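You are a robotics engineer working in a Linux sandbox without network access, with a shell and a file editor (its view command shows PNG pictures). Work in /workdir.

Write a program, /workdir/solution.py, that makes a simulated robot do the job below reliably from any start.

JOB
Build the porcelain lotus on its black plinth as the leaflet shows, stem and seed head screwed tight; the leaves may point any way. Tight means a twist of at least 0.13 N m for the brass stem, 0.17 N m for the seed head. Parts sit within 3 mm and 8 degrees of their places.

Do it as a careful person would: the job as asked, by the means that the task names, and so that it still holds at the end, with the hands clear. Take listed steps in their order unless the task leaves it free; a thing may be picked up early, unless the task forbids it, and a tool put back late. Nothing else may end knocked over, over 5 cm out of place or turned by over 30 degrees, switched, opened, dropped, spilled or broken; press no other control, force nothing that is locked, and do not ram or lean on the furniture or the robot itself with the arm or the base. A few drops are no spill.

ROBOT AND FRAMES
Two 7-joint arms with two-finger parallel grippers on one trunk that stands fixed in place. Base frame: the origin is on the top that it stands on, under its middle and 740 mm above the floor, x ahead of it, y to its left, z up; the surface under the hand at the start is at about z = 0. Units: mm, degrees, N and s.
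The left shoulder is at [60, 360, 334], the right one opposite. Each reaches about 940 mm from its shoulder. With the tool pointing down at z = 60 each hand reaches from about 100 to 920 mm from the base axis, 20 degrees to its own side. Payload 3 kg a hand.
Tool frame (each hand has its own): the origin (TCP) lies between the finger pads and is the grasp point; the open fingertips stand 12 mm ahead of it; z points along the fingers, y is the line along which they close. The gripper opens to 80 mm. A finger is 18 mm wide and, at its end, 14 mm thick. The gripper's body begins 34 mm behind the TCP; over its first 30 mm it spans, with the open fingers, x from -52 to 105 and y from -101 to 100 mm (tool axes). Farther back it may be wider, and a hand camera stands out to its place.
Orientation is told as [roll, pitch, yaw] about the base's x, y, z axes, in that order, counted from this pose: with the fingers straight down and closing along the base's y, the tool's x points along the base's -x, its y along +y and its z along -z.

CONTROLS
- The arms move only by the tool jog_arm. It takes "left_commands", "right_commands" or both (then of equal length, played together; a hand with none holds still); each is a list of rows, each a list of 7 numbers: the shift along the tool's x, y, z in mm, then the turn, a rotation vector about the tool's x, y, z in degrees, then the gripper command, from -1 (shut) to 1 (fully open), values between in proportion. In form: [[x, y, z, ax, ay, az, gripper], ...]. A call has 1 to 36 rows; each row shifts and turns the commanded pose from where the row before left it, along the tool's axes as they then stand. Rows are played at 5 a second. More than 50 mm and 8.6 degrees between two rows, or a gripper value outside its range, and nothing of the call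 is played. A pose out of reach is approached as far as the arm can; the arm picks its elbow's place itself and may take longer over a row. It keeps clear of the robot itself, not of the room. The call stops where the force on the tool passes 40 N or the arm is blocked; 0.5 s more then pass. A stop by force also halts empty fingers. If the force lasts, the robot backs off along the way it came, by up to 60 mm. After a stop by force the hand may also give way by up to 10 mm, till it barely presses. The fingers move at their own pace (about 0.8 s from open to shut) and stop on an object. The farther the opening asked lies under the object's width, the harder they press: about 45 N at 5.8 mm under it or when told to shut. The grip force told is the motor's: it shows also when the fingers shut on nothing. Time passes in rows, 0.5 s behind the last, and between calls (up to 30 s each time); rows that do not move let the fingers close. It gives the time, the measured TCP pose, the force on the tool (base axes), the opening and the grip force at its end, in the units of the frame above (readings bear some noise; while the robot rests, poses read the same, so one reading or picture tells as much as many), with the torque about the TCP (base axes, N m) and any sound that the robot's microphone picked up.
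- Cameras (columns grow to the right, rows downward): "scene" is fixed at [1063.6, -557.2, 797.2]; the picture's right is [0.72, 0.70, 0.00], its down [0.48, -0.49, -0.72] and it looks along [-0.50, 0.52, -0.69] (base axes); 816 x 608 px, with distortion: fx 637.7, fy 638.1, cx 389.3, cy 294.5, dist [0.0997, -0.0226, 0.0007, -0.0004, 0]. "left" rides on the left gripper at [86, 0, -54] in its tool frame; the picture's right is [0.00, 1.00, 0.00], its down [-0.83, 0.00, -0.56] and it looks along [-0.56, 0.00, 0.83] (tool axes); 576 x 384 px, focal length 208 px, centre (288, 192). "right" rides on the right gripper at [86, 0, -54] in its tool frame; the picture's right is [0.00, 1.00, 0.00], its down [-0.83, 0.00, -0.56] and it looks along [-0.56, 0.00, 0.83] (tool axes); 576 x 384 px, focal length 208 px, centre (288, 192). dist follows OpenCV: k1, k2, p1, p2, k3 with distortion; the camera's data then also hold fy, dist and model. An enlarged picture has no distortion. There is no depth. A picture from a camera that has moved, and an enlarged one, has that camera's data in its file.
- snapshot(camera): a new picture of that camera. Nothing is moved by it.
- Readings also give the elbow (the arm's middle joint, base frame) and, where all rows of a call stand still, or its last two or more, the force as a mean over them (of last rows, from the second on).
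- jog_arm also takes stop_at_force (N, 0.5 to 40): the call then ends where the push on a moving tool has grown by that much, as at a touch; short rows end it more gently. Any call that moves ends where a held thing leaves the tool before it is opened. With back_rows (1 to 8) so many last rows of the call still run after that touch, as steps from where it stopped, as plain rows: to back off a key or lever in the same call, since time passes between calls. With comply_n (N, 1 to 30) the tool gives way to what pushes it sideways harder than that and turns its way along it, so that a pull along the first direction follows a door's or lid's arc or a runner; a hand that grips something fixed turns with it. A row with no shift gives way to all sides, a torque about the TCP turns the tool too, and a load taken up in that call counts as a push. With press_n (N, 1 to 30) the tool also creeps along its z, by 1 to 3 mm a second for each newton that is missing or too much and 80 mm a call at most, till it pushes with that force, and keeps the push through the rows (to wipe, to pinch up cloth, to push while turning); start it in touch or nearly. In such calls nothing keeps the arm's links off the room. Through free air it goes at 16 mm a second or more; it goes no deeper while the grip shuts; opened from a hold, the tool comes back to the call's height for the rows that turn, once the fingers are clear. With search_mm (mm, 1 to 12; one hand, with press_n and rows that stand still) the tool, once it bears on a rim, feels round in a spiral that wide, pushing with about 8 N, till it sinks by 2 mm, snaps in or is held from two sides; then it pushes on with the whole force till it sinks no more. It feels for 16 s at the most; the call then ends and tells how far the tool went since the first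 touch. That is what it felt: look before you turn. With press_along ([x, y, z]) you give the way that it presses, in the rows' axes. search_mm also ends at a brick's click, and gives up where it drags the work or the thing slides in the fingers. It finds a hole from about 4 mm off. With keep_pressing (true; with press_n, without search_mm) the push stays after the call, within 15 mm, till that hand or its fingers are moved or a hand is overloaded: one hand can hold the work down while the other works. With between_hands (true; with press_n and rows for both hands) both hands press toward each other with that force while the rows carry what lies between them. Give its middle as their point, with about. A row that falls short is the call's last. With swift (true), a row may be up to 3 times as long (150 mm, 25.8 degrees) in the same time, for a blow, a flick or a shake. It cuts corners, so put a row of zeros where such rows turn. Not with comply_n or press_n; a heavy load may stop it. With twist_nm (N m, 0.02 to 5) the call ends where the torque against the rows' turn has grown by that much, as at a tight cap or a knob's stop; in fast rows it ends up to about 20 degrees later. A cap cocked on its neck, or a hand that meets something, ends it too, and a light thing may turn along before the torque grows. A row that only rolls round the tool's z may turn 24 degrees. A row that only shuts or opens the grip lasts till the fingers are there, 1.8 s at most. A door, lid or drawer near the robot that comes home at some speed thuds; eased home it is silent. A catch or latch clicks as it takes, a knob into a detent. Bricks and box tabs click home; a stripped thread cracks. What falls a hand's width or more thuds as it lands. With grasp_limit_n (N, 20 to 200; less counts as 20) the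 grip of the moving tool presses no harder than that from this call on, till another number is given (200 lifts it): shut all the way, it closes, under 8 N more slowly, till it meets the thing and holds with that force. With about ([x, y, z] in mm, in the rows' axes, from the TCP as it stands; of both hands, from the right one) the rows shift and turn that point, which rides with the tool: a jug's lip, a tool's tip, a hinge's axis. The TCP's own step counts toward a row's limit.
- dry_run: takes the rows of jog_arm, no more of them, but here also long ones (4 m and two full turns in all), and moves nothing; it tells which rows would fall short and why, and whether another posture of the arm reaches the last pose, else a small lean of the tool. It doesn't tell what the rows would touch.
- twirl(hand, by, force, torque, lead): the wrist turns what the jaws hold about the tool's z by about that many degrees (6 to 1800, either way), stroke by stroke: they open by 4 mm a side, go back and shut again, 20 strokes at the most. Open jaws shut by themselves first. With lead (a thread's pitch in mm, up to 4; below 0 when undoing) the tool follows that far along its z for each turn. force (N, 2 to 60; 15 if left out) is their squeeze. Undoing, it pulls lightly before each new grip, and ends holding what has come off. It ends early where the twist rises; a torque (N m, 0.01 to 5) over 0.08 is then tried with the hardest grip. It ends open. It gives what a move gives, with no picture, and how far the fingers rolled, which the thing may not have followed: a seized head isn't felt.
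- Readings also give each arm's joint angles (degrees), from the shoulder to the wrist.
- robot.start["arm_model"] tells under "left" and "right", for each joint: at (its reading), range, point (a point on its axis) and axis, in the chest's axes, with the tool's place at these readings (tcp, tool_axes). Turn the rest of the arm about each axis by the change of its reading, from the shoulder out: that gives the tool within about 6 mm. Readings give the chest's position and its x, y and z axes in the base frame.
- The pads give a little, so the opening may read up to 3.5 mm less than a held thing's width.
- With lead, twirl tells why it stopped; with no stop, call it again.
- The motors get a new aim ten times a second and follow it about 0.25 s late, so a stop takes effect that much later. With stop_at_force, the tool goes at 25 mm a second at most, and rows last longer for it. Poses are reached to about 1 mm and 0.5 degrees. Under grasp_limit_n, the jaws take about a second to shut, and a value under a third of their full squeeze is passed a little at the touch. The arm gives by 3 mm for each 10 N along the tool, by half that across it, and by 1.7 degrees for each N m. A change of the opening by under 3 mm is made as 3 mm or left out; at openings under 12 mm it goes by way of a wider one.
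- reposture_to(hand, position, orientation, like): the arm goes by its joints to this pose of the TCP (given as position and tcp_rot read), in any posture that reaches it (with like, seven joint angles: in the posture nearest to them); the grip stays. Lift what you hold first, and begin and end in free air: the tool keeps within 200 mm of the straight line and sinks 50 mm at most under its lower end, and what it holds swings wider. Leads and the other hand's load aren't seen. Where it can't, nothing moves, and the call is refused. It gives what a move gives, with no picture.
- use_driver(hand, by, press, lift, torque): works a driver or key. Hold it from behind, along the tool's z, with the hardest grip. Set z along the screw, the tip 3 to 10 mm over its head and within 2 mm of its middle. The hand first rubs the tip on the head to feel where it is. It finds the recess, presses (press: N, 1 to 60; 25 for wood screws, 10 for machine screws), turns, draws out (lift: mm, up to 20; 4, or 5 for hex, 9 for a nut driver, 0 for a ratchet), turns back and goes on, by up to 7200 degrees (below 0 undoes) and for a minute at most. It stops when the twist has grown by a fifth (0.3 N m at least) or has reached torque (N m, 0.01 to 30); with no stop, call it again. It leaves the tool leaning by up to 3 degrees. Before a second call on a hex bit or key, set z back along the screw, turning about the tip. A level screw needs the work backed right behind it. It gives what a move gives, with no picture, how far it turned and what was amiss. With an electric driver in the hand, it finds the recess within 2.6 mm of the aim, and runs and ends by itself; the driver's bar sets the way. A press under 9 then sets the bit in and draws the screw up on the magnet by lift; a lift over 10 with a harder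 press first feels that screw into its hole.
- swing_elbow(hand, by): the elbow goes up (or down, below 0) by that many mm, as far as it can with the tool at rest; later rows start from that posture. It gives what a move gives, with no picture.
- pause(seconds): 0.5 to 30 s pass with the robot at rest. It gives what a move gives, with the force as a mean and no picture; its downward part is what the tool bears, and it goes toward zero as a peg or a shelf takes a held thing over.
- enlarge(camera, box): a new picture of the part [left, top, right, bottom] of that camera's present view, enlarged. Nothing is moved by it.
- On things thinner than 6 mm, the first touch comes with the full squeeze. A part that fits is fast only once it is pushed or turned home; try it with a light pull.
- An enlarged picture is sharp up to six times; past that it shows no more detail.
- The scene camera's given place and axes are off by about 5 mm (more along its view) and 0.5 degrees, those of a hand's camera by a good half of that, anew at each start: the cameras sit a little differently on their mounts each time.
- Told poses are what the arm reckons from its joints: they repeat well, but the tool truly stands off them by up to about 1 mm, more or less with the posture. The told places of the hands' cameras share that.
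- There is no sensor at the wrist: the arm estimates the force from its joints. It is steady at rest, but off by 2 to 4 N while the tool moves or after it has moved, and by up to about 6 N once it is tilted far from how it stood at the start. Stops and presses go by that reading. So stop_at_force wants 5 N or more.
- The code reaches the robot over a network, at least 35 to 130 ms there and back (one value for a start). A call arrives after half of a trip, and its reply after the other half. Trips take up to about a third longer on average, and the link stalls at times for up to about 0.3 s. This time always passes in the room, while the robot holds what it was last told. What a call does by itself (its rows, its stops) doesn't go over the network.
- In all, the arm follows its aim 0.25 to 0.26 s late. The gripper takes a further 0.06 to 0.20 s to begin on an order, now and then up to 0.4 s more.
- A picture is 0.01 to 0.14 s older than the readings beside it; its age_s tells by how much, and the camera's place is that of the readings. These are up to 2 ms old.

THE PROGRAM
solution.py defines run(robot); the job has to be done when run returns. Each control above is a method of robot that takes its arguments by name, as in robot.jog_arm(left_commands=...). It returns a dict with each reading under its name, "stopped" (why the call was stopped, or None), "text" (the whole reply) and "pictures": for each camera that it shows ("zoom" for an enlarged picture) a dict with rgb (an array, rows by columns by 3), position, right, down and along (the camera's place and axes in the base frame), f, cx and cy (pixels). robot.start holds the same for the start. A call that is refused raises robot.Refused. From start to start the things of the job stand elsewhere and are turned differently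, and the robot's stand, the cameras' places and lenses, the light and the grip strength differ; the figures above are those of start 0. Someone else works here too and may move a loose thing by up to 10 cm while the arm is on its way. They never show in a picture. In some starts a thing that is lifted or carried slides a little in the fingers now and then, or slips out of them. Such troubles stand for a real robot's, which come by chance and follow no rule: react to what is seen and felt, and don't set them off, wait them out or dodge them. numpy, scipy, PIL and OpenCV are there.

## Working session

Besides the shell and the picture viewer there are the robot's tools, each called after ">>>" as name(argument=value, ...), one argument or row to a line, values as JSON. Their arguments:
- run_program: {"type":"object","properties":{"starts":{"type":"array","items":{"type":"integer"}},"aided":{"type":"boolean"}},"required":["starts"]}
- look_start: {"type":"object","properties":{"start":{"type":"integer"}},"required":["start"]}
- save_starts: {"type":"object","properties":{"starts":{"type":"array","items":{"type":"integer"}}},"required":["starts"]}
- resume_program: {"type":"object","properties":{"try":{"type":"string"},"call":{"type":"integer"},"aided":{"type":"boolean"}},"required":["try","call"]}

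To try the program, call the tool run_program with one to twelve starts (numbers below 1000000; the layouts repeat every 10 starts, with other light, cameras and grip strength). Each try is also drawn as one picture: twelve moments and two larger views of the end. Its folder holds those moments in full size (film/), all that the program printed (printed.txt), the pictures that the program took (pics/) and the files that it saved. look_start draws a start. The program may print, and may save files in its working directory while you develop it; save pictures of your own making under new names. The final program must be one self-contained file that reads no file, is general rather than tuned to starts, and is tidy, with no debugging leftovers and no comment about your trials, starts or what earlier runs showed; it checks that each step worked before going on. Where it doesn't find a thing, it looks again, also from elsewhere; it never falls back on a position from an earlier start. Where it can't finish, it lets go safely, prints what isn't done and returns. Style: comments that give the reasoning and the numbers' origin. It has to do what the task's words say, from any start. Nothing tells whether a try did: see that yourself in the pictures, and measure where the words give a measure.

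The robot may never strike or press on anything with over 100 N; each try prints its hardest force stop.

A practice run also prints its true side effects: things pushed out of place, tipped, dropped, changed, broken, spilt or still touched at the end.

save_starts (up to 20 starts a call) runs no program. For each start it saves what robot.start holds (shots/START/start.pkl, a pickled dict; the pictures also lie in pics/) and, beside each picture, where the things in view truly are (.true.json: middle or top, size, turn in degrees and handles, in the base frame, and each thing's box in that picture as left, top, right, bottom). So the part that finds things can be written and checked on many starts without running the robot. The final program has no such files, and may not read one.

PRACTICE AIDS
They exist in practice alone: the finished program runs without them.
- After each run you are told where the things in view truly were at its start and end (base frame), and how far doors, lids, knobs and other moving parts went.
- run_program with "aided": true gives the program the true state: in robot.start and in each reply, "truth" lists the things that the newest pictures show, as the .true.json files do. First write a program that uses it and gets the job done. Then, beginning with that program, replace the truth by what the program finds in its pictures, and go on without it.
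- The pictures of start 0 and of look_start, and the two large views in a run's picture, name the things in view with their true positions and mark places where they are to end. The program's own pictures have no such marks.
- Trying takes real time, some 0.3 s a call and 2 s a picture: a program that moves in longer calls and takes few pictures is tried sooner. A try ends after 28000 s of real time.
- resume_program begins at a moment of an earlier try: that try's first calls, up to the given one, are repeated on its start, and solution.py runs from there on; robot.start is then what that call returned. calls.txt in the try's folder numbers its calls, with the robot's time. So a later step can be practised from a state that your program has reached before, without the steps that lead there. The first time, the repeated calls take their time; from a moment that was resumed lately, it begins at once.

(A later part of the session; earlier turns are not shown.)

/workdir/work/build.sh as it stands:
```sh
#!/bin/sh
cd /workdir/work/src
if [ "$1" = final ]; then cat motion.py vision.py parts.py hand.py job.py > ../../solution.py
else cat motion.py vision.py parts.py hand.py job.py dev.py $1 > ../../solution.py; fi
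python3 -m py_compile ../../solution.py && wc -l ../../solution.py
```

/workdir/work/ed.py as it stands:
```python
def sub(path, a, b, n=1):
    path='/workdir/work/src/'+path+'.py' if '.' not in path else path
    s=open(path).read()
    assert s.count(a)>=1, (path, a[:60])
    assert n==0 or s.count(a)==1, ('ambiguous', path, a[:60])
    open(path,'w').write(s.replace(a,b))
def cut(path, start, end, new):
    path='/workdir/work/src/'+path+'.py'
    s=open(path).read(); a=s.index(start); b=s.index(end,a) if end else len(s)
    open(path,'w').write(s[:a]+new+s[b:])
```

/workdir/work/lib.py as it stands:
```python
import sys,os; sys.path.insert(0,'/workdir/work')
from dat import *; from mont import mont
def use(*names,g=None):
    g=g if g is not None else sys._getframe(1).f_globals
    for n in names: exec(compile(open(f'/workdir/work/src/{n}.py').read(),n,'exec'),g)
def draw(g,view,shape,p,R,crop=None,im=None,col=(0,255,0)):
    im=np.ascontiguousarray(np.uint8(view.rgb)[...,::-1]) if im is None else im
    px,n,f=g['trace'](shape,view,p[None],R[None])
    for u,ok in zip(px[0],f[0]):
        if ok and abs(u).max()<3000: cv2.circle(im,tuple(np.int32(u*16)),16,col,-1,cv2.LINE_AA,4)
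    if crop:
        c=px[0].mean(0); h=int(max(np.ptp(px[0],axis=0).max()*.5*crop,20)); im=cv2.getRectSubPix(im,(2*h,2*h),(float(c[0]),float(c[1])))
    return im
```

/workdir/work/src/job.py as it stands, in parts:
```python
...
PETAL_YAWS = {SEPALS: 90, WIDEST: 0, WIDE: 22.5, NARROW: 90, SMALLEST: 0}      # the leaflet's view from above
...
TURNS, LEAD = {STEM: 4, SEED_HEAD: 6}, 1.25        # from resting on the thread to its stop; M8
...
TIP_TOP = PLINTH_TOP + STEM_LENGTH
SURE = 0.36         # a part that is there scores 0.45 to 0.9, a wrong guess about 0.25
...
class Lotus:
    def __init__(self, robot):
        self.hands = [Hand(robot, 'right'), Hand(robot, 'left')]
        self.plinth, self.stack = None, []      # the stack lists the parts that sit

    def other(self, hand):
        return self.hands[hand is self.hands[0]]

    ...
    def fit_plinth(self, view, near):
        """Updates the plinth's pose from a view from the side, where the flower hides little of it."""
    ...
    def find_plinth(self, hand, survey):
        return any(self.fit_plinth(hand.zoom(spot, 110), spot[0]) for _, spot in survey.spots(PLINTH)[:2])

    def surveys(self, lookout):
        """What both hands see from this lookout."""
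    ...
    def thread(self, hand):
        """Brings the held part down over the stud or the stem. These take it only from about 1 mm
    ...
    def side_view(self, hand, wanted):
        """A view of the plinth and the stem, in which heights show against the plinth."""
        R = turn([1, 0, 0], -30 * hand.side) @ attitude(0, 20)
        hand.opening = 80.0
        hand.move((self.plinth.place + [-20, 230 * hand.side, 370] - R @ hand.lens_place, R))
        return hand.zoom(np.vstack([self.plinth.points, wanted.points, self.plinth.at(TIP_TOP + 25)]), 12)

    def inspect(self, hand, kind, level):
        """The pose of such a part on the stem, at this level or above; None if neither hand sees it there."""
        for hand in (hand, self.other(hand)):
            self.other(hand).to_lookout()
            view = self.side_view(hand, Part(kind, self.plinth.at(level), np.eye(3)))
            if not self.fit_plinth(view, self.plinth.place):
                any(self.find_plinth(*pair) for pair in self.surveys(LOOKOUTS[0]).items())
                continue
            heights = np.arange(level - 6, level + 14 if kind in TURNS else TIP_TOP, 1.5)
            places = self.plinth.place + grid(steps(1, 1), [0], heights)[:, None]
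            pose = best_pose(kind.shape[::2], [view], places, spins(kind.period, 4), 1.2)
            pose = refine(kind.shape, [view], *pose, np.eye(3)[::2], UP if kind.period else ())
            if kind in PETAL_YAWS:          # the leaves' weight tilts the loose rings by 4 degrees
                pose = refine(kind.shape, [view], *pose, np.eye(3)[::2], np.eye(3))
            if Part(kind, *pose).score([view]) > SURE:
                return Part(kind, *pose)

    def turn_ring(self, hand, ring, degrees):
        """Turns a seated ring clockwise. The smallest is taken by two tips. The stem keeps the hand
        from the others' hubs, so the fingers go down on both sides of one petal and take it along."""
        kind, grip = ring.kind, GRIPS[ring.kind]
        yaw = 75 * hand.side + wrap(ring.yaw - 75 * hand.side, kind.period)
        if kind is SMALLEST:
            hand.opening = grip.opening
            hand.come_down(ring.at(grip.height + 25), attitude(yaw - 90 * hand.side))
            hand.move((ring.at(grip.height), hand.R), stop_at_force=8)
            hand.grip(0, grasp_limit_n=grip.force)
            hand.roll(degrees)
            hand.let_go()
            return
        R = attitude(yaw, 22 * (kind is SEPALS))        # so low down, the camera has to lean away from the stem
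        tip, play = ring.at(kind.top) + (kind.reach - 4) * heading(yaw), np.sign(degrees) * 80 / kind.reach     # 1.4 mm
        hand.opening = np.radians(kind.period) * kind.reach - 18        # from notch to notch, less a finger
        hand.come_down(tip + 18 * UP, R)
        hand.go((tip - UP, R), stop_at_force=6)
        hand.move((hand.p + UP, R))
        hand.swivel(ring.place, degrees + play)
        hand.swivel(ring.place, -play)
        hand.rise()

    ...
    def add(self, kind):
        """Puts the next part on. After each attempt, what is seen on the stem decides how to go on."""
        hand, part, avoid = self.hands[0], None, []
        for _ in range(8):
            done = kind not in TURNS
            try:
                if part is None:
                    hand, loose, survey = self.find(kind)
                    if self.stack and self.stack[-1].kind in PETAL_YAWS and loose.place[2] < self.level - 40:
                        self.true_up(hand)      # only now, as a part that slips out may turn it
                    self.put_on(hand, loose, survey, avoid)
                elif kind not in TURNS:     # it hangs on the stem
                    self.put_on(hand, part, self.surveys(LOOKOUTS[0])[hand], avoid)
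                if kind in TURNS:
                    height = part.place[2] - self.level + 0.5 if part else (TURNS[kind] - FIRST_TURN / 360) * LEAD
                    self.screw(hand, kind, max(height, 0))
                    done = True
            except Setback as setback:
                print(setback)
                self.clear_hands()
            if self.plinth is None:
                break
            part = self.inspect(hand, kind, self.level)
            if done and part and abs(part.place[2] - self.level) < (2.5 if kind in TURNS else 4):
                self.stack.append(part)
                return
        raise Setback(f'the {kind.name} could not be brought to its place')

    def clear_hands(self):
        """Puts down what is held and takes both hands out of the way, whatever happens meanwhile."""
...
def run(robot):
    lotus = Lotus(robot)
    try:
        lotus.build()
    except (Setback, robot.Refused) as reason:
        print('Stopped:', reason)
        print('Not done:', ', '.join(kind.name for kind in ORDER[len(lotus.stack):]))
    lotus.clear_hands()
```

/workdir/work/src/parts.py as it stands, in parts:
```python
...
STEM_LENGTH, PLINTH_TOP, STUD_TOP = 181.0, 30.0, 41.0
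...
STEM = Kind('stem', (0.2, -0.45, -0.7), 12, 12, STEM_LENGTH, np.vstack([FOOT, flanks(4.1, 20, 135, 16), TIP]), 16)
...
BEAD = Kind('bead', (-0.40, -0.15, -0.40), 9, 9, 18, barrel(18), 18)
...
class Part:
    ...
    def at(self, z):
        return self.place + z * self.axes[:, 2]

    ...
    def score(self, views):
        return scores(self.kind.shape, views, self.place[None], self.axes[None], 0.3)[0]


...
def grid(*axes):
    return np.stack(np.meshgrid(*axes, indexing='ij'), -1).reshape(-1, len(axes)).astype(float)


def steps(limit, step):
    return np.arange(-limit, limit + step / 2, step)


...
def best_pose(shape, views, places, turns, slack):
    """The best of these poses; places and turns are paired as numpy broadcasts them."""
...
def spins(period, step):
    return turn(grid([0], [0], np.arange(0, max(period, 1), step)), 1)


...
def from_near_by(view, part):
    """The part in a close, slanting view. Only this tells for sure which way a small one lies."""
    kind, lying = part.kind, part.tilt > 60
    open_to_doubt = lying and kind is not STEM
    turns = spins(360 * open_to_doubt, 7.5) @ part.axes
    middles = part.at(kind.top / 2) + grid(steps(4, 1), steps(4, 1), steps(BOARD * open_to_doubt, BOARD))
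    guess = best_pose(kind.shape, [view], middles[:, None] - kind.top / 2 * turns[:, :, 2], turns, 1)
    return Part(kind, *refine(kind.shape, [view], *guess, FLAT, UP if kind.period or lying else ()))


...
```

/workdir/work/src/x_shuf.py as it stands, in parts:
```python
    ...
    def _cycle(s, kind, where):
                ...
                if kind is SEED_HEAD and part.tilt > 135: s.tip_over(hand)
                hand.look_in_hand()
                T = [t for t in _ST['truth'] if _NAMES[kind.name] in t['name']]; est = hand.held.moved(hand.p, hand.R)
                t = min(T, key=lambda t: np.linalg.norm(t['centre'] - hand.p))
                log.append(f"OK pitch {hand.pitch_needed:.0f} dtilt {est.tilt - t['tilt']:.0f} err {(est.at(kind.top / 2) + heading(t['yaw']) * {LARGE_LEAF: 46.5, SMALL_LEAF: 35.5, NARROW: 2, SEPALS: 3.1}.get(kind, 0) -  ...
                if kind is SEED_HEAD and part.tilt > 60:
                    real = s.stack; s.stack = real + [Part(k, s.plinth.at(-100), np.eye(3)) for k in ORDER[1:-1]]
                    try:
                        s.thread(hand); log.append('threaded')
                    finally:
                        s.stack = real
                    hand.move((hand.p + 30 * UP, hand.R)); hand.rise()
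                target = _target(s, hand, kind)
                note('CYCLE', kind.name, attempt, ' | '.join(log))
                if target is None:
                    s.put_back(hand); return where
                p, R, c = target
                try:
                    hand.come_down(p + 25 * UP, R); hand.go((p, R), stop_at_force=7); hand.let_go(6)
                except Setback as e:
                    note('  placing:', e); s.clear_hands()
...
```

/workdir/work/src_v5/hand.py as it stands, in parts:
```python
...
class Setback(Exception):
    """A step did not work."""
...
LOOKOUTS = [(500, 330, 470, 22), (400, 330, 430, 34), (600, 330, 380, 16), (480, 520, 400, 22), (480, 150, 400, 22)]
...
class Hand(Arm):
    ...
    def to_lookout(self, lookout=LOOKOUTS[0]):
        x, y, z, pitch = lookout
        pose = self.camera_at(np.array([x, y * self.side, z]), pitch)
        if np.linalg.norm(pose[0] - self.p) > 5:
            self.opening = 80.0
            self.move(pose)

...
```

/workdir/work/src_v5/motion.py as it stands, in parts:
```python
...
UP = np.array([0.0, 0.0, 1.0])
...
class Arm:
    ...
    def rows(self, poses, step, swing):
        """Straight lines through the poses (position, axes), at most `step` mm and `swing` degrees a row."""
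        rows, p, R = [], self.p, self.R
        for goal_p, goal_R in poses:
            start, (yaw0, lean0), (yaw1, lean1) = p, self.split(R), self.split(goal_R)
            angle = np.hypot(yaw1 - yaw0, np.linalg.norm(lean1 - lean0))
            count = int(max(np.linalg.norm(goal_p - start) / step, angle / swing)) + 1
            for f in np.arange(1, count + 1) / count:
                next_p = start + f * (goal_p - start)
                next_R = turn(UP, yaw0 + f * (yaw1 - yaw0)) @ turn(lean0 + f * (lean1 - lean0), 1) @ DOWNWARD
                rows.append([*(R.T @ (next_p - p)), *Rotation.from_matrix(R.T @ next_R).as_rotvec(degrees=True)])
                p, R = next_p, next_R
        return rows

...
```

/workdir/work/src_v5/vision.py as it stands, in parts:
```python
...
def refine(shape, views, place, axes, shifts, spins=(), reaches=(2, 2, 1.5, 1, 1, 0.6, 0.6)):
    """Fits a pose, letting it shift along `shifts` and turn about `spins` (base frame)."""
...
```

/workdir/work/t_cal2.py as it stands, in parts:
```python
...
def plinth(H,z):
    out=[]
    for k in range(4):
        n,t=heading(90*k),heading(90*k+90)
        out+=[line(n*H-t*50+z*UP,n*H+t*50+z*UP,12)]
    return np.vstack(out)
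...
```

```bash
cd /workdir/work; cp -r src src_v6; cat > e10.py <<'EOF'
from ed import *
sub('motion', """            angle = np.hypot(yaw1 - yaw0, np.linalg.norm(lean1 - lean0))
""", """            veer = abs(np.cross(lean0, lean1)[2]) * np.pi / 360     # a lean that changes its way adds to the yaw
            angle = np.hypot(abs(yaw1 - yaw0) + veer, np.linalg.norm(lean1 - lean0))
""")
sub('parts', "    open_to_doubt = lying and kind is not STEM\n", "    open_to_doubt = lying and kind is BEAD\n")
sub('parts', '''Only this tells for sure which way a small one lies.''', '''Only this tells for sure which way a bead lies.''')
sub('job', """        self.plinth, self.stack = None, []      # the stack lists the parts that sit
""", """        self.plinth, self.stack = None, []      # the stack lists the parts that sit
        self.mishaps = Setback, robot.Refused
""")
sub('job', """            except Setback as setback:
                print(setback)
                self.clear_hands()
            if self.plinth is None:
                break
            part = self.inspect(hand, kind, self.level)
""", """            except self.mishaps as mishap:
                print(mishap)
                self.clear_hands()
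            if self.plinth is None:
                break
            part = self.inspect(hand, kind)
""")
cut('job', "    def inspect(self, hand, kind, level):", "    def turn_ring(", '''    def on_stem(self, hand, kind):
        """The pose of such a part on the stem, at its level or above, if this hand sees it there."""
        self.other(hand).to_lookout()
        view = self.side_view(hand, Part(kind, self.plinth.at(self.level), np.eye(3)))
        if not self.fit_plinth(view, self.plinth.place):
            any(self.find_plinth(*pair) for pair in self.surveys(LOOKOUTS[0]).items())
            raise Setback('the plinth is no longer where it was')
        heights = np.arange(self.level - 6, self.level + 14 if kind in TURNS else TIP_TOP, 1.5)
        places = self.plinth.place + grid(steps(1, 1), [0], heights)[:, None]
        pose = best_pose(kind.shape[::2], [view], places, spins(kind.period, 4), 1.2)
        pose = refine(kind.shape, [view], *pose, np.eye(3)[::2], UP if kind.period else ())
        if kind in PETAL_YAWS:          # the leaves' weight tilts the loose rings by 4 degrees
            pose = refine(kind.shape, [view], *pose, np.eye(3)[::2], np.eye(3))
        if Part(kind, *pose).score([view]) > SURE:
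            return Part(kind, *pose)

    def inspect(self, first, kind):
        """What one hand does not see on the stem, the other may."""
        for hand in (first, self.other(first)):
            try:
                part = self.on_stem(hand, kind)
                if part:
                    return part
            except self.mishaps as mishap:
                print(mishap)

''')
sub('job', """            except Setback as setback:
                print(setback)

    def build""", """            except self.mishaps as mishap:
                print(mishap)

    def build""")
sub('job', "    except (Setback, robot.Refused) as reason:", "    except lotus.mishaps as reason:")
sub('x_shuf', """                    try:
                        s.thread(hand); log.append('threaded')
                    finally:
                        s.stack = real
""", """                    global TIP_TOP, PLINTH_TOP
                    TIP_TOP += 5; PLINTH_TOP += 5
                    try:
                        s.thread(hand); log.append('threaded')
                    finally:
                        s.stack = real; TIP_TOP -= 5; PLINTH_TOP -= 5
""")
EOF
python3 e10.py && ./build.sh x_shuf.py && cat t_find.py | head -50 && time python3 t_find.py | tail -30
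```

```text
1603 ../../solution.py
from lib import *
import time
use('motion','vision','parts')
cal=pickle.load(open('cal.pkl','rb'))
NAMES={'plinth':PLINTH,'brass':STEM,'bead':BEAD,'large':LARGE_LEAF,'small lotus':SMALL_LEAF,'sepal':SEPALS,'widest':WIDEST,'wide p':WIDE,'narrow':NARROW,'smallest':SMALLEST,'seed':SEED_HEAD}
OFF={LARGE_LEAF:46.5,SMALL_LEAF:35.5,NARROW:2,SEPALS:3.1}
def kind_of(n): return next((k for s,k in NAMES.items() if s in n),None)
a=np.column_stack([[0,1,0],[-.8271,0,-.5621],[-.5621,0,.8271]])
from collections import defaultdict
E=defaultdict(list); TM=defaultdict(list); ims=[]; CE=[]; WR=defaultdict(list)
for s in range(20,30):
    L=load(14,s); M={}; TB={}; SV={}
    for h in('left','right'):
        e=next(e for e in L if e['hand']==h and e['tag']=='fingers'); c=e['pic']; R=np.column_stack([c['right'],c['down'],c['along']])@a.T
        t=time.time(); M[h],sc=mount_error(c,c['position']-R@[86.3,0,-54.5],R,80); TM['cal'].append(time.time()-t); CE.append(np.r_[M[h]-cal[s,h][:6],sc])
        e=next(e for e in L if e['hand']==h and e['tag']=='survey'); v=View(e['pic'],M[h]); TB[h]=table_colour(v); t=time.time(); SV[h]=Survey(v); 0 and print(s,h,'leaflet',None if SV[h].leaflet is None else (SV[h].leaflet[:,0].max().round(),SV[h].leaflet[:,1].min().round(),SV[h].leaflet[:,1].max().round()),end=';'); TM['survey'].append(time.time()-t)
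        for k in KINDS:
            if k is not PLINTH and (k in (STEM,BEAD,*LEAVES,SEPALS))!=(h=='right'): continue
            T=[np.array(t['centre'])+(17.8*heading(t['yaw']) if k in LEAVES else 0) for t in e['truth'] if kind_of(t['name']) is k]; t=time.time(); sp=SV[h].spots(k); TM['spots'].append(time.time()-t)
            d=[int(min([np.hypot(*(p[0]-q)[:2]) for q in T],default=999)) for _,p in sp]
            if sum(x<22 for x in d[:len(T)])<len(T): print('spots',s,h,k.name,len(T),d)
            E['extra '+k.name].append(len(sp)-len(T))
    for i,e in enumerate(L):
        if not e['tag'].startswith('A '): continue
        h=e['hand']; k=kind_of(e['tag']); V=[View(x['pic'],M[h]) for x in L[i:i+2]]; c=(V[0].eye+V[1].eye)/2+[50,0,0]
        t=min([t for t in L[i-1]['truth'] if kind_of(t['name']) is k],key=lambda t:np.hypot(*(t['centre']-c)[:2]))
        near=np.array([*t['centre'][:2],20])+[4,-5,0]+(17.8*heading(t['yaw']) if k in LEAVES else 0); t0=time.time(); sc,P=recognise(k,V,np.array([near,near+180*UP] if k is STEM else [near]),TB[h]); TM[k.name].append(time.time()-t0)
        if P is None: print('MISS',s,k.name); continue
        err=np.r_[P.at(k.top/2)+heading(t['yaw'])*OFF.get(k,0)-t['centre'],wrap(P.yaw-t['yaw'],k.period) if k.period else 0,P.tilt-t['tilt'],sc]; E[k.name].append(err)
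        if abs(err[:3]).max()>2.5 or abs(err[3:5]).max()>3.5 or t['tilt']>80: print(s,k.name,t['tilt'],err.round(2)); ims+=[draw(globals(),v,k.shape,P.place,P.axes,crop=2.4) for v in V]
        for k2 in KINDS:
            if k2 not in (k,PLINTH) and s%3==0:
                n2=P.at(10) if k2 is BEAD else near
                WR[k2.name].append((round(recognise(k2,V,np.array([n2,n2+180*UP] if k2 is STEM else [n2]),TB[h])[0],2),k.name))
print('cal',np.mean(CE,0).round(2),np.std(CE,0).round(2),np.min(CE,0)[-1])
for n,v in E.items():
    if n.startswith('extra'): print(n,max(v),end='; ')
print()
for n,v in E.items():
    if not n.startswith('extra'): v=np.array(v); print(f'{n:14s}',len(v),'mean',v.mean(0).round(2),'max',abs(v).max(0)[:5].round(1),'min sc',v[:,5].min().round(2),'wrong',[(float(a),b) for a,b in sorted(WR[n])[-1:]])
print({k:round(max(v),2) for k,v in TM.items()})
if ims: mont(ims[:18],'a.png',6,280)
spots 20 right bead 3 [4, 3, 66, 83, 102]
spots 21 right small leaf 1 [91, 4, 105, 119]
spots 22 right small leaf 1 [91, 2, 105, 119]
23 bead 90 [ 0.12 -2.95  0.    0.   -0.    0.47]
spots 25 right bead 3 [2, 1, 67, 2, 84]
27 bead 90 [-0.5  -0.14 -0.    0.    0.    0.46]
spots 28 left seed head 1 []
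spots 28 right bead 3 [2, 2, 78, 82, 8]
28 bead 90 [ 0.63  0.14 -0.    0.    0.    0.46]
spots 29 right bead 3 [1, 3, 81, 77, 137]
cal [ 0.06 -0.06  0.03 -0.04 -0.02  0.01  0.9 ] [0.3  0.16 0.07 0.1  0.13 0.07 0.01] 0.8819894692290217
extra plinth 1; extra widest ring 2; extra wide ring 0; extra narrow ring 1; extra smallest ring 0; extra seed head 0; extra stem 4; extra bead 2; extra large leaf 2; extra small leaf 4; extra sepal ring 0; 
stem           10 mean [ 0.03 -0.4  -0.5   0.    0.    0.64] max [1.3 1.8 0.5 0.  0. ] min sc 0.6 wrong [(0.25, 'widest ring')]
bead           30 mean [ 0.22 -0.22 -0.    0.    0.    0.71] max [1.3 2.9 0.  0.  0. ] min sc 0.46 wrong [(0.79, 'stem')]
large leaf     10 mean [ 0.11 -0.01 -0.   -0.4   0.    0.77] max [1.6 1.1 0.  0.6 0. ] min sc 0.74 wrong [(0.0, 'widest ring')]
small leaf     10 mean [ 0.14 -0.14 -0.   -0.42  0.    0.76] max [1.8 1.3 0.  0.5 0. ] min sc 0.75 wrong [(0.53, 'large leaf')]
sepal ring     10 mean [-0.16 -0.53 -0.    0.01  0.    0.78] max [1.8 1.7 0.  0.5 0. ] min sc 0.75 wrong [(0.0, 'widest ring')]
widest ring    10 mean [ 0.44 -0.08 -0.27 -0.27 -0.11  0.85] max [1.2 1.1 0.7 1.4 1.1] min sc 0.81 wrong [(0.0, 'wide ring')]
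wide ring      10 mean [ 0.61  0.09 -0.5  -0.04  0.    0.87] max [1.6 1.4 0.5 0.6 0. ] min sc 0.81 wrong [(0.18, 'narrow ring')]
narrow ring    10 mean [ 0.55 -0.04  0.05 -0.06 -0.02  0.82] max [1.9 1.4 0.5 0.4 0.2] min sc 0.79 wrong [(0.0, 'widest ring')]
smallest ring  10 mean [ 0.55 -0.1  -0.   -0.22  0.    0.81] max [1.6 1.6 0.  0.8 0. ] min sc 0.78 wrong [(0.0, 'widest ring')]
seed head      10 mean [ 0.54 -0.14  0.   -0.04  0.    0.76] max [1.7 1.4 0.  0.5 0. ] min sc 0.67 wrong [(0.0, 'widest ring')]
{'cal': 0.22, 'survey': 0.02, 'spots': 1.88, 'stem': 0.24, 'bead': 0.43, 'large leaf': 0.56, 'small leaf': 0.57, 'sepal ring': 0.59, 'widest ring': 0.36, 'wide ring': 0.63, 'narrow ring': 0.57, 'smallest ring': 0.48, 'seed head': 0.68}
real	2m33.806s
user	2m33.435s
sys	0m2.195s
```

>>> run_program(
  starts=[2001,2002,2003,2004,2006,2007,88,82,83],
  aided=true,
)

```text
start 2001: the program ran to its end; ended at 995 s after 863 calls; force stops 0; side effects: lo pod broken; picture: runs/024_start2001/film.png
truly, at the start (base frame, mm): lotus plinth middle [470.0, -10.0, 21.0], turned 90.0 degrees; stem bead middle [620.0, -220.0, 19.0], turned 90.0 degrees; large lotus leaf middle [609.0, -326.0, 17.0], turned -92.0 degrees; stem bead middle [432.0, -355.0, 19.0], turned 125.0 degrees; small lotus leaf middle [513.0, -320.0, 17.0], turned -86.0 degrees; stem bead middle [490.0, -220.0, 19.0], turned 90.0 degrees; sepal ring middle [382.0, -416.0, 16.0], turned 93.0 degrees; widest petal ring middle [397.0, 389.0, 32.0], turned 162.0 degrees; wide petal ring middle [611.0, 232.0, 30.0], turned 96.0 degrees; narrow petal ring middle [593.0, 393.0, 26.0], turned -163.0 degrees; smallest petal ring middle [490.0, 220.0, 22.0], turned 86.0 degrees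; brass stem middle [395.0, -230.0, 101.0], turned 180.0 degrees; seed head middle [395.0, 226.0, 23.0], turned 176.0 degrees; stem board middle [495.0, -300.0, 10.0], turned 90.0 degrees; petal board middle [515.0, 293.0, 5.0], turned 86.0 degrees
truly, at the end (base frame, mm): lotus plinth middle [470.0, -10.0, 21.0], turned 90.0 degrees; stem bead middle [622.0, -219.0, 19.0], turned 89.0 degrees; large lotus leaf middle [555.0, -489.0, 6.0], turned 150.0 degrees; stem bead middle [432.0, -351.0, 19.0], turned 125.0 degrees; small lotus leaf middle [513.0, -318.0, 17.0], turned -87.0 degrees; stem bead middle [411.0, -432.0, 9.0], turned 107.0 degrees; sepal ring middle [575.0, -167.0, 12.0], turned 18.0 degrees; widest petal ring middle [397.0, 389.0, 32.0], turned 162.0 degrees; wide petal ring middle [658.0, 260.0, 30.0], turned 5.0 degrees; narrow petal ring middle [593.0, 394.0, 26.0], turned -163.0 degrees; smallest petal ring middle [490.0, 220.0, 22.0], turned 86.0 degrees; brass stem middle [470.0, -10.0, 126.0], turned 154.0 degrees; petal board middle [515.0, 293.0, 5.0], turned 86.0 degrees; stem board middle [496.0, -297.0, 10.0], turned 89.0 degrees
the right hand did not get through: None
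the right hand did not get through: None
the right hand did not get through: None
the right hand did not get through: None
the right hand did not get through: None
the right hand did not get through: None
the right hand did not get through: None
the right hand did not get through: None
the right hand did not get through: None

start 2002: the program ran to its end; ended at 974 s after 783 calls; force stops 0; side effects: lo pod broken; picture: runs/024_start2002/film.png
truly, at the start (base frame, mm): lotus plinth middle [470.0, 40.0, 21.0], turned 90.0 degrees; stem bead middle [620.0, -170.0, 19.0], turned 90.0 degrees; large lotus leaf middle [609.0, -276.0, 17.0], turned -92.0 degrees; stem bead middle [555.0, -170.0, 19.0], turned 90.0 degrees; small lotus leaf middle [513.0, -270.0, 17.0], turned -86.0 degrees; stem bead middle [490.0, -170.0, 19.0], turned 90.0 degrees; sepal ring middle [413.0, -347.0, 16.0], turned -122.0 degrees; widest petal ring middle [400.0, 386.0, 32.0], turned 79.0 degrees; wide petal ring middle [601.0, 289.0, 30.0], turned 99.0 degrees; narrow petal ring middle [631.0, 412.0, 26.0], turned -168.0 degrees; smallest petal ring middle [481.0, 271.0, 22.0], turned 89.0 degrees; brass stem middle [395.0, -180.0, 101.0], turned 180.0 degrees; seed head middle [386.0, 273.0, 23.0], turned 179.0 degrees; stem board middle [495.0, -250.0, 10.0], turned 90.0 degrees; petal board middle [502.0, 346.0, 5.0], turned 89.0 degrees; lotus leaflet middle [190.0, 40.0, 133.0], turned 90.0 degrees
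truly, at the end (base frame, mm): lotus plinth middle [470.0, 40.0, 21.0], turned 90.0 degrees; stem bead middle [620.0, -169.0, 19.0], turned 90.0 degrees; large lotus leaf middle [646.0, -377.0, 17.0], turned 78.0 degrees; stem bead middle [666.0, -256.0, 9.0], turned 15.0 degrees; small lotus leaf middle [512.0, -269.0, 17.0], turned -86.0 degrees; stem bead middle [490.0, -168.0, 19.0], turned 90.0 degrees; sepal ring middle [412.0, -346.0, 16.0], turned -122.0 degrees; widest petal ring middle [400.0, 386.0, 32.0], turned 79.0 degrees; wide petal ring middle [294.0, 462.0, 20.0], turned 112.0 degrees; narrow petal ring middle [682.0, 386.0, 20.0], turned -51.0 degrees; smallest petal ring middle [481.0, 271.0, 22.0], turned 89.0 degrees; brass stem middle [470.0, 40.0, 126.0], turned 157.0 degrees; petal board middle [502.0, 346.0, 5.0], turned 89.0 degrees; stem board middle [495.0, -248.0, 10.0], turned 90.0 degrees
the left hand did not get through: None
the left hand did not get through: None
the left hand did not get through: None

start 2003: the program ran to its end; ended at 962 s after 754 calls; force stops 2, the hardest at 46 N; side effects: none; picture: runs/024_start2003/film.png
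truly, at the start (base frame, mm): lotus plinth middle [470.0, -10.0, 21.0], turned 90.0 degrees; stem bead middle [620.0, -220.0, 19.0], turned 90.0 degrees; large lotus leaf middle [609.0, -326.0, 17.0], turned -92.0 degrees; stem bead middle [587.0, -439.0, 9.0], turned 1.0 degrees; small lotus leaf middle [513.0, -320.0, 17.0], turned -86.0 degrees; stem bead middle [490.0, -220.0, 19.0], turned 90.0 degrees; sepal ring middle [408.0, -397.0, 16.0], turned -92.0 degrees; widest petal ring middle [380.0, 388.0, 32.0], turned -177.0 degrees; wide petal ring middle [595.0, 225.0, 30.0], turned 100.0 degrees; narrow petal ring middle [568.0, 432.0, 17.0], turned 72.0 degrees; smallest petal ring middle [475.0, 205.0, 22.0], turned 90.0 degrees; brass stem middle [395.0, -230.0, 101.0], turned 180.0 degrees; seed head middle [544.0, 342.0, 23.0], turned 116.0 degrees; petal board middle [495.0, 280.0, 5.0], turned 90.0 degrees; stem board middle [495.0, -300.0, 10.0], turned 90.0 degrees
truly, at the end (base frame, mm): lotus plinth middle [470.0, -10.0, 21.0], turned 90.0 degrees; stem bead middle [621.0, -220.0, 19.0], turned 90.0 degrees; large lotus leaf middle [660.0, -389.0, 15.0], turned -28.0 degrees; stem bead middle [589.0, -430.0, 9.0], turned -94.0 degrees; small lotus leaf middle [513.0, -320.0, 17.0], turned -86.0 degrees; stem bead middle [491.0, -220.0, 19.0], turned 90.0 degrees; sepal ring middle [409.0, -397.0, 16.0], turned -92.0 degrees; widest petal ring middle [380.0, 388.0, 32.0], turned -177.0 degrees; wide petal ring middle [644.0, 416.0, 25.0], turned -86.0 degrees; narrow petal ring middle [625.0, 292.0, 26.0], turned -96.0 degrees; smallest petal ring middle [475.0, 205.0, 22.0], turned 90.0 degrees; brass stem middle [470.0, -10.0, 126.0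], turned 158.0 degrees; seed head middle [398.0, 130.0, 13.0], turned 124.0 degrees; stem board middle [496.0, -300.0, 10.0], turned 90.0 degrees; petal board middle [495.0, 280.0, 5.0], turned 90.0 degrees

start 2004: the program ran to its end; ended at 1034 s after 845 calls; force stops 3, the hardest at 43 N; side effects: none; picture: runs/024_start2004/film.png
truly, at the start (base frame, mm): lotus plinth middle [470.0, -10.0, 21.0], turned 90.0 degrees; stem bead middle [620.0, -220.0, 19.0], turned 90.0 degrees; large lotus leaf middle [608.0, -327.0, 17.0], turned -92.0 degrees; stem bead middle [555.0, -220.0, 19.0], turned 90.0 degrees; small lotus leaf middle [512.0, -321.0, 17.0], turned -86.0 degrees; stem bead middle [490.0, -220.0, 19.0], turned 90.0 degrees; sepal ring middle [425.0, -383.0, 16.0], turned -69.0 degrees; widest petal ring middle [400.0, 373.0, 32.0], turned -63.0 degrees; wide petal ring middle [615.0, 249.0, 30.0], turned 103.0 degrees; narrow petal ring middle [544.0, 456.0, 16.0], turned 98.0 degrees; smallest petal ring middle [497.0, 223.0, 22.0], turned 93.0 degrees; brass stem middle [395.0, -230.0, 101.0], turned 180.0 degrees; seed head middle [402.0, 219.0, 23.0], turned -177.0 degrees; stem board middle [495.0, -300.0, 10.0], turned 90.0 degrees; petal board middle [513.0, 299.0, 5.0], turned 93.0 degrees; lotus leaflet middle [174.0, 17.0, 133.0], turned 90.0 degrees
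truly, at the end (base frame, mm): lotus plinth middle [466.0, -12.0, 21.0], turned 91.0 degrees; stem bead middle [657.0, -189.0, 19.0], turned 172.0 degrees; large lotus leaf middle [665.0, -409.0, 15.0], turned 115.0 degrees; stem bead middle [559.0, -222.0, 19.0], turned 89.0 degrees; small lotus leaf middle [515.0, -321.0, 17.0], turned -87.0 degrees; stem bead middle [493.0, -221.0, 19.0], turned 89.0 degrees; sepal ring middle [427.0, -382.0, 16.0], turned -70.0 degrees; widest petal ring middle [401.0, 372.0, 32.0], turned -63.0 degrees; wide petal ring middle [620.0, 337.0, 30.0], turned 106.0 degrees; narrow petal ring middle [544.0, 456.0, 16.0], turned 98.0 degrees; smallest petal ring middle [474.0, 230.0, 22.0], turned -15.0 degrees; brass stem middle [466.0, -12.0, 126.0], turned 155.0 degrees; seed head middle [613.0, 165.0, 12.0], turned 40.0 degrees; petal board middle [513.0, 299.0, 5.0], turned 93.0 degrees; stem board middle [498.0, -301.0, 10.0], turned 89.0 degrees
the right hand did not get through: None
the right hand did not get through: None
the right hand did not get through: None

start 2006: the program ran to its end; ended at 959 s after 1043 calls; force stops 0; side effects: none; picture: runs/024_start2006/film.png
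truly, at the start (base frame, mm): lotus plinth middle [470.0, 40.0, 21.0], turned 90.0 degrees; stem bead middle [620.0, -170.0, 19.0], turned 90.0 degrees; large lotus leaf middle [608.0, -277.0, 17.0], turned -92.0 degrees; stem bead middle [555.0, -170.0, 19.0], turned 90.0 degrees; small lotus leaf middle [512.0, -271.0, 17.0], turned -86.0 degrees; stem bead middle [490.0, -170.0, 19.0], turned 90.0 degrees; sepal ring middle [400.0, -350.0, 16.0], turned -57.0 degrees; widest petal ring middle [351.0, 420.0, 29.0], turned -151.0 degrees; wide petal ring middle [624.0, 299.0, 30.0], turned 101.0 degrees; narrow petal ring middle [617.0, 430.0, 26.0], turned 79.0 degrees; smallest petal ring middle [504.0, 277.0, 22.0], turned 91.0 degrees; brass stem middle [395.0, -180.0, 101.0], turned 180.0 degrees; seed head middle [409.0, 275.0, 23.0], turned -179.0 degrees; petal board middle [523.0, 352.0, 5.0], turned 91.0 degrees; stem board middle [495.0, -250.0, 10.0], turned 90.0 degrees
truly, at the end (base frame, mm): 
t get through: None
the left hand did not get through: None
the left hand did not get through: None
the left hand did not get through: None
the left hand did not get through: None
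the left hand did not get through: None
the left hand did not get through: None
the left hand did not get through: None
the left hand did not get through: None
the left hand did not get through: None
the left hand did not get through: None
the left hand did not get through: None
the left hand did not get through: None
the left hand did not get through: None
the left hand did not get through: None
the left hand did not get through: None
the left hand did not get through: None
the left hand did not get through: None
the left hand did not get through: None
the left hand did not get through: None
the left hand did not get through: None
the left hand did not get through: None
the left hand did not get through: None
the left hand did not get through: None
the left hand did not get through: None
the left hand did not get through: None
the left hand did not get through: None
the left hand did not get through: None
the left hand did not get through: None
the left hand did not get through: None
the left hand did not get through: None
the left hand did not get through: None
the left hand did not get through: None
the left hand did not get through: None
the left hand did not get through: None
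the left hand did not get through: None
the left hand did not get through: None
the left hand did not get through: None
the left hand did not get through: None
the left hand did not get through: None
the left hand did not get through: None
the left hand did not get through: None
the left hand did not get through: None
the left hand did not get through: None
the left hand did not get through: None
the left hand did not get through: None
the left hand did not get through: None
the left hand did not get through: None
the left hand did not get through: None
the left hand did not get through: None
the left hand did not get through: None
the left hand did not get through: None
the left hand did not get through: None
the left hand did not get through: None
the left hand did not get through: None
the left hand did not get through: None
the left hand did not get through: None
the left hand did not get through: None
the left hand did not get through: None
the left hand did not get through: None
the left hand did not get through: None
the left hand did not get through: None
the left hand did not get through: None

start 2007: the program ran to its end; ended at 1004 s after 861 calls; force stops 0; side effects: none; picture: runs/024_start2007/film.png
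truly, at the start (base frame, mm): lotus plinth middle [470.0, -10.0, 21.0], turned 90.0 degrees; stem bead middle [403.0, -445.0, 9.0], turned -5.0 degrees; large lotus leaf middle [608.0, -327.0, 17.0], turned -92.0 degrees; stem bead middle [471.0, -406.0, 19.0], turned -91.0 degrees; small lotus leaf middle [512.0, -321.0, 17.0], turned -86.0 degrees; stem bead middle [490.0, -220.0, 19.0], turned 90.0 degrees; sepal ring middle [405.0, -342.0, 16.0], turned 90.0 degrees; widest petal ring middle [417.0, 433.0, 24.0], turned 164.0 degrees; wide petal ring middle [595.0, 225.0, 30.0], turned 100.0 degrees; narrow petal ring middle [595.0, 366.0, 26.0], turned -59.0 degrees; smallest petal ring middle [419.0, 299.0, 22.0], turned 99.0 degrees; brass stem middle [395.0, -230.0, 101.0], turned 180.0 degrees; seed head middle [346.0, 299.0, 23.0], turned 57.0 degrees; stem board middle [495.0, -300.0, 10.0], turned 90.0 degrees; petal board middle [495.0, 280.0, 5.0], turned 90.0 degrees
truly, at the end (base frame, mm): lotus plinth middle [469.0, -9.0, 21.0], turned 89.0 degrees; stem bead middle [403.0, -445.0, 9.0], turned -5.0 degrees; large lotus leaf middle [599.0, -423.0, 16.0], turned -30.0 degrees; stem bead middle [475.0, -406.0, 19.0], turned -92.0 degrees; small lotus leaf middle [627.0, -123.0, 7.0], turned 154.0 degrees; stem bead middle [324.0, -474.0, 9.0], turned 86.0 degrees; sepal ring middle [412.0, -342.0, 16.0], turned 90.0 degrees; widest petal ring middle [417.0, 433.0, 24.0], turned 164.0 degrees; wide petal ring middle [595.0, 225.0, 30.0], turned 100.0 degrees; narrow petal ring middle [515.0, 354.0, 26.0], turned -28.0 degrees; smallest petal ring middle [419.0, 299.0, 22.0], turned 99.0 degrees; brass stem middle [469.0, -9.0, 126.0], turned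 158.0 degrees; seed head middle [293.0, 401.0, 12.0], turned -113.0 degrees; stem board middle [502.0, -299.0, 10.0], turned 90.0 degrees; petal board middle [495.0, 280.0, 5.0], turned 90.0 degrees

start 88: the program ran to its end; ended at 816 s after 665 calls; force stops 0; side effects: none; picture: runs/024_start88/film.png
truly, at the start (base frame, mm): lotus plinth middle [470.0, -10.0, 21.0], turned 90.0 degrees; stem bead middle [672.0, -370.0, 9.0], turned -10.0 degrees; large lotus leaf middle [609.0, -326.0, 17.0], turned -92.0 degrees; stem bead middle [555.0, -220.0, 19.0], turned 90.0 degrees; small lotus leaf middle [513.0, -320.0, 17.0], turned -86.0 degrees; stem bead middle [424.0, -434.0, 9.0], turned 176.0 degrees; sepal ring middle [405.0, -342.0, 16.0], turned 90.0 degrees; widest petal ring middle [424.0, 381.0, 32.0], turned 98.0 degrees; wide petal ring middle [610.0, 236.0, 30.0], turned 102.0 degrees; narrow petal ring middle [659.0, 382.0, 26.0], turned -119.0 degrees; smallest petal ring middle [560.0, 367.0, 22.0], turned -171.0 degrees; brass stem middle [395.0, -230.0, 101.0], turned 180.0 degrees; seed head middle [215.0, 303.0, 13.0], turned -70.0 degrees; stem board middle [495.0, -300.0, 10.0], turned 90.0 degrees; petal board middle [508.0, 288.0, 5.0], turned 92.0 degrees; lotus leaflet middle [190.0, -10.0, 133.0], turned 90.0 degrees
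truly, at the end (base frame, mm): lotus plinth middle [470.0, -14.0, 21.0], turned 87.0 degrees; stem bead middle [470.0, -14.0, 119.0], turned 146.0 degrees; large lotus leaf middle [518.0, -13.0, 71.0], turned 1.0 degrees; stem bead middle [470.0, -14.0, 87.0], turned 87.0 degrees; small lotus leaf middle [505.0, -18.0, 103.0], turned -8.0 degrees; stem bead middle [471.0, -14.0, 55.0], turned 97.0 degrees; sepal ring middle [469.0, -11.0, 134.0], turned 87.0 degrees; widest petal ring middle [470.0, -14.0, 162.0], turned 87.0 degrees; wide petal ring middle [470.0, -14.0, 175.0], turned 109.0 degrees; narrow petal ring middle [469.0, -16.0, 186.0], turned -119.0 degrees; smallest petal ring middle [470.0, -14.0, 197.0], turned 176.0 degrees; brass stem middle [470.0, -14.0, 121.0], turned -160.0 degrees; seed head middle [470.0, -14.0, 213.0], turned -51.0 degrees; petal board middle [508.0, 288.0, 5.0], turned 92.0 degrees; stem board middle [495.0, -300.0, 10.0], turned 90.0 degrees

start 82: the program ran to its end; ended at 790 s after 639 calls; force stops 0; side effects: none; picture: runs/024_start82/film.png
truly, at the start (base frame, mm): lotus plinth middle [470.0, 40.0, 21.0], turned 90.0 degrees; stem bead middle [620.0, -170.0, 19.0], turned 90.0 degrees; large lotus leaf middle [609.0, -276.0, 17.0], turned -92.0 degrees; stem bead middle [555.0, -170.0, 19.0], turned 90.0 degrees; small lotus leaf middle [513.0, -270.0, 17.0], turned -86.0 degrees; stem bead middle [490.0, -170.0, 19.0], turned 90.0 degrees; sepal ring middle [413.0, -347.0, 16.0], turned -122.0 degrees; widest petal ring middle [400.0, 386.0, 32.0], turned 79.0 degrees; wide petal ring middle [601.0, 289.0, 30.0], turned 99.0 degrees; narrow petal ring middle [631.0, 412.0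, 26.0], turned -168.0 degrees; smallest petal ring middle [481.0, 271.0, 22.0], turned 89.0 degrees; brass stem middle [395.0, -180.0, 101.0], turned 180.0 degrees; seed head middle [386.0, 273.0, 23.0], turned 179.0 degrees; petal board middle [502.0, 346.0, 5.0], turned 89.0 degrees; stem board middle [495.0, -250.0, 10.0], turned 90.0 degrees
truly, at the end (base frame, mm): lotus plinth middle [469.0, 41.0, 21.0], turned 89.0 degrees; stem bead middle [468.0, 41.0, 119.0], turned 87.0 degrees; large lotus leaf middle [516.0, 36.0, 71.0], turned -6.0 degrees; stem bead middle [469.0, 41.0, 87.0], turned 110.0 degrees; small lotus leaf middle [504.0, 38.0, 103.0], turned -6.0 degrees; stem bead middle [470.0, 40.0, 55.0], turned 86.0 degrees; sepal ring middle [467.0, 38.0, 134.0], turned -125.0 degrees; widest petal ring middle [469.0, 41.0, 162.0], turned 89.0 degrees; wide petal ring middle [469.0, 41.0, 175.0], turned 111.0 degrees; narrow petal ring middle [467.0, 41.0, 186.0], turned -168.0 degrees; smallest petal ring middle [469.0, 41.0, 197.0], turned 59.0 degrees; brass stem middle [469.0, 41.0, 121.0], turned -158.0 degrees; seed head middle [469.0, 41.0, 213.0], turned -158.0 degrees; petal board middle [502.0, 346.0, 5.0], turned 89.0 degrees; stem board middle [495.0, -250.0, 10.0], turned 90.0 degrees

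start 83: the program ran to its end; ended at 865 s after 631 calls; force stops 1, the hardest at 40 N; side effects: none; picture: runs/024_start83/film.png
truly, at the start (base frame, mm): lotus plinth middle [470.0, -10.0, 21.0], turned 90.0 degrees; stem bead middle [620.0, -220.0, 19.0], turned 90.0 degrees; large lotus leaf middle [609.0, -326.0, 17.0], turned -92.0 degrees; stem bead middle [587.0, -439.0, 9.0], turned 1.0 degrees; small lotus leaf middle [513.0, -320.0, 17.0], turned -86.0 degrees; stem bead middle [490.0, -220.0, 19.0], turned 90.0 degrees; sepal ring middle [408.0, -397.0, 16.0], turned -92.0 degrees; widest petal ring middle [380.0, 388.0, 32.0], turned -177.0 degrees; wide petal ring middle [595.0, 225.0, 30.0], turned 100.0 degrees; narrow petal ring middle [568.0, 432.0, 17.0], turned 72.0 degrees; smallest petal ring middle [475.0, 205.0, 22.0], turned 90.0 degrees; brass stem middle [395.0, -230.0, 101.0], turned 180.0 degrees; seed head middle [544.0, 342.0, 23.0], turned 116.0 degrees; stem board middle [495.0, -300.0, 10.0], turned 90.0 degrees; petal board middle [495.0, 280.0, 5.0], turned 90.0 degrees
truly, at the end (base frame, mm): lotus plinth middle [470.0, -10.0, 21.0], turned 90.0 degrees; stem bead middle [471.0, -10.0, 87.0], turned 85.0 degrees; large lotus leaf middle [517.0, -14.0, 71.0], turned -5.0 degrees; stem bead middle [470.0, -10.0, 119.0], turned 133.0 degrees; small lotus leaf middle [506.0, -12.0, 103.0], turned -4.0 degrees; stem bead middle [471.0, -10.0, 55.0], turned 87.0 degrees; sepal ring middle [468.0, -12.0, 134.0], turned -127.0 degrees; widest petal ring middle [470.0, -10.0, 162.0], turned 177.0 degrees; wide petal ring middle [470.0, -10.0, 175.0], turned 111.0 degrees; narrow petal ring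 middle [470.0, -8.0, 186.0], turned 88.0 degrees; smallest petal ring middle [470.0, -10.0, 197.0], turned 59.0 degrees; brass stem middle [470.0, -10.0, 121.0], turned -157.0 degrees; seed head middle [470.0, -10.0, 213.0], turned 138.0 degrees; stem board middle [495.0, -300.0, 10.0], turned 90.0 degrees; petal board middle [495.0, 280.0, 5.0], turned 90.0 degrees
```

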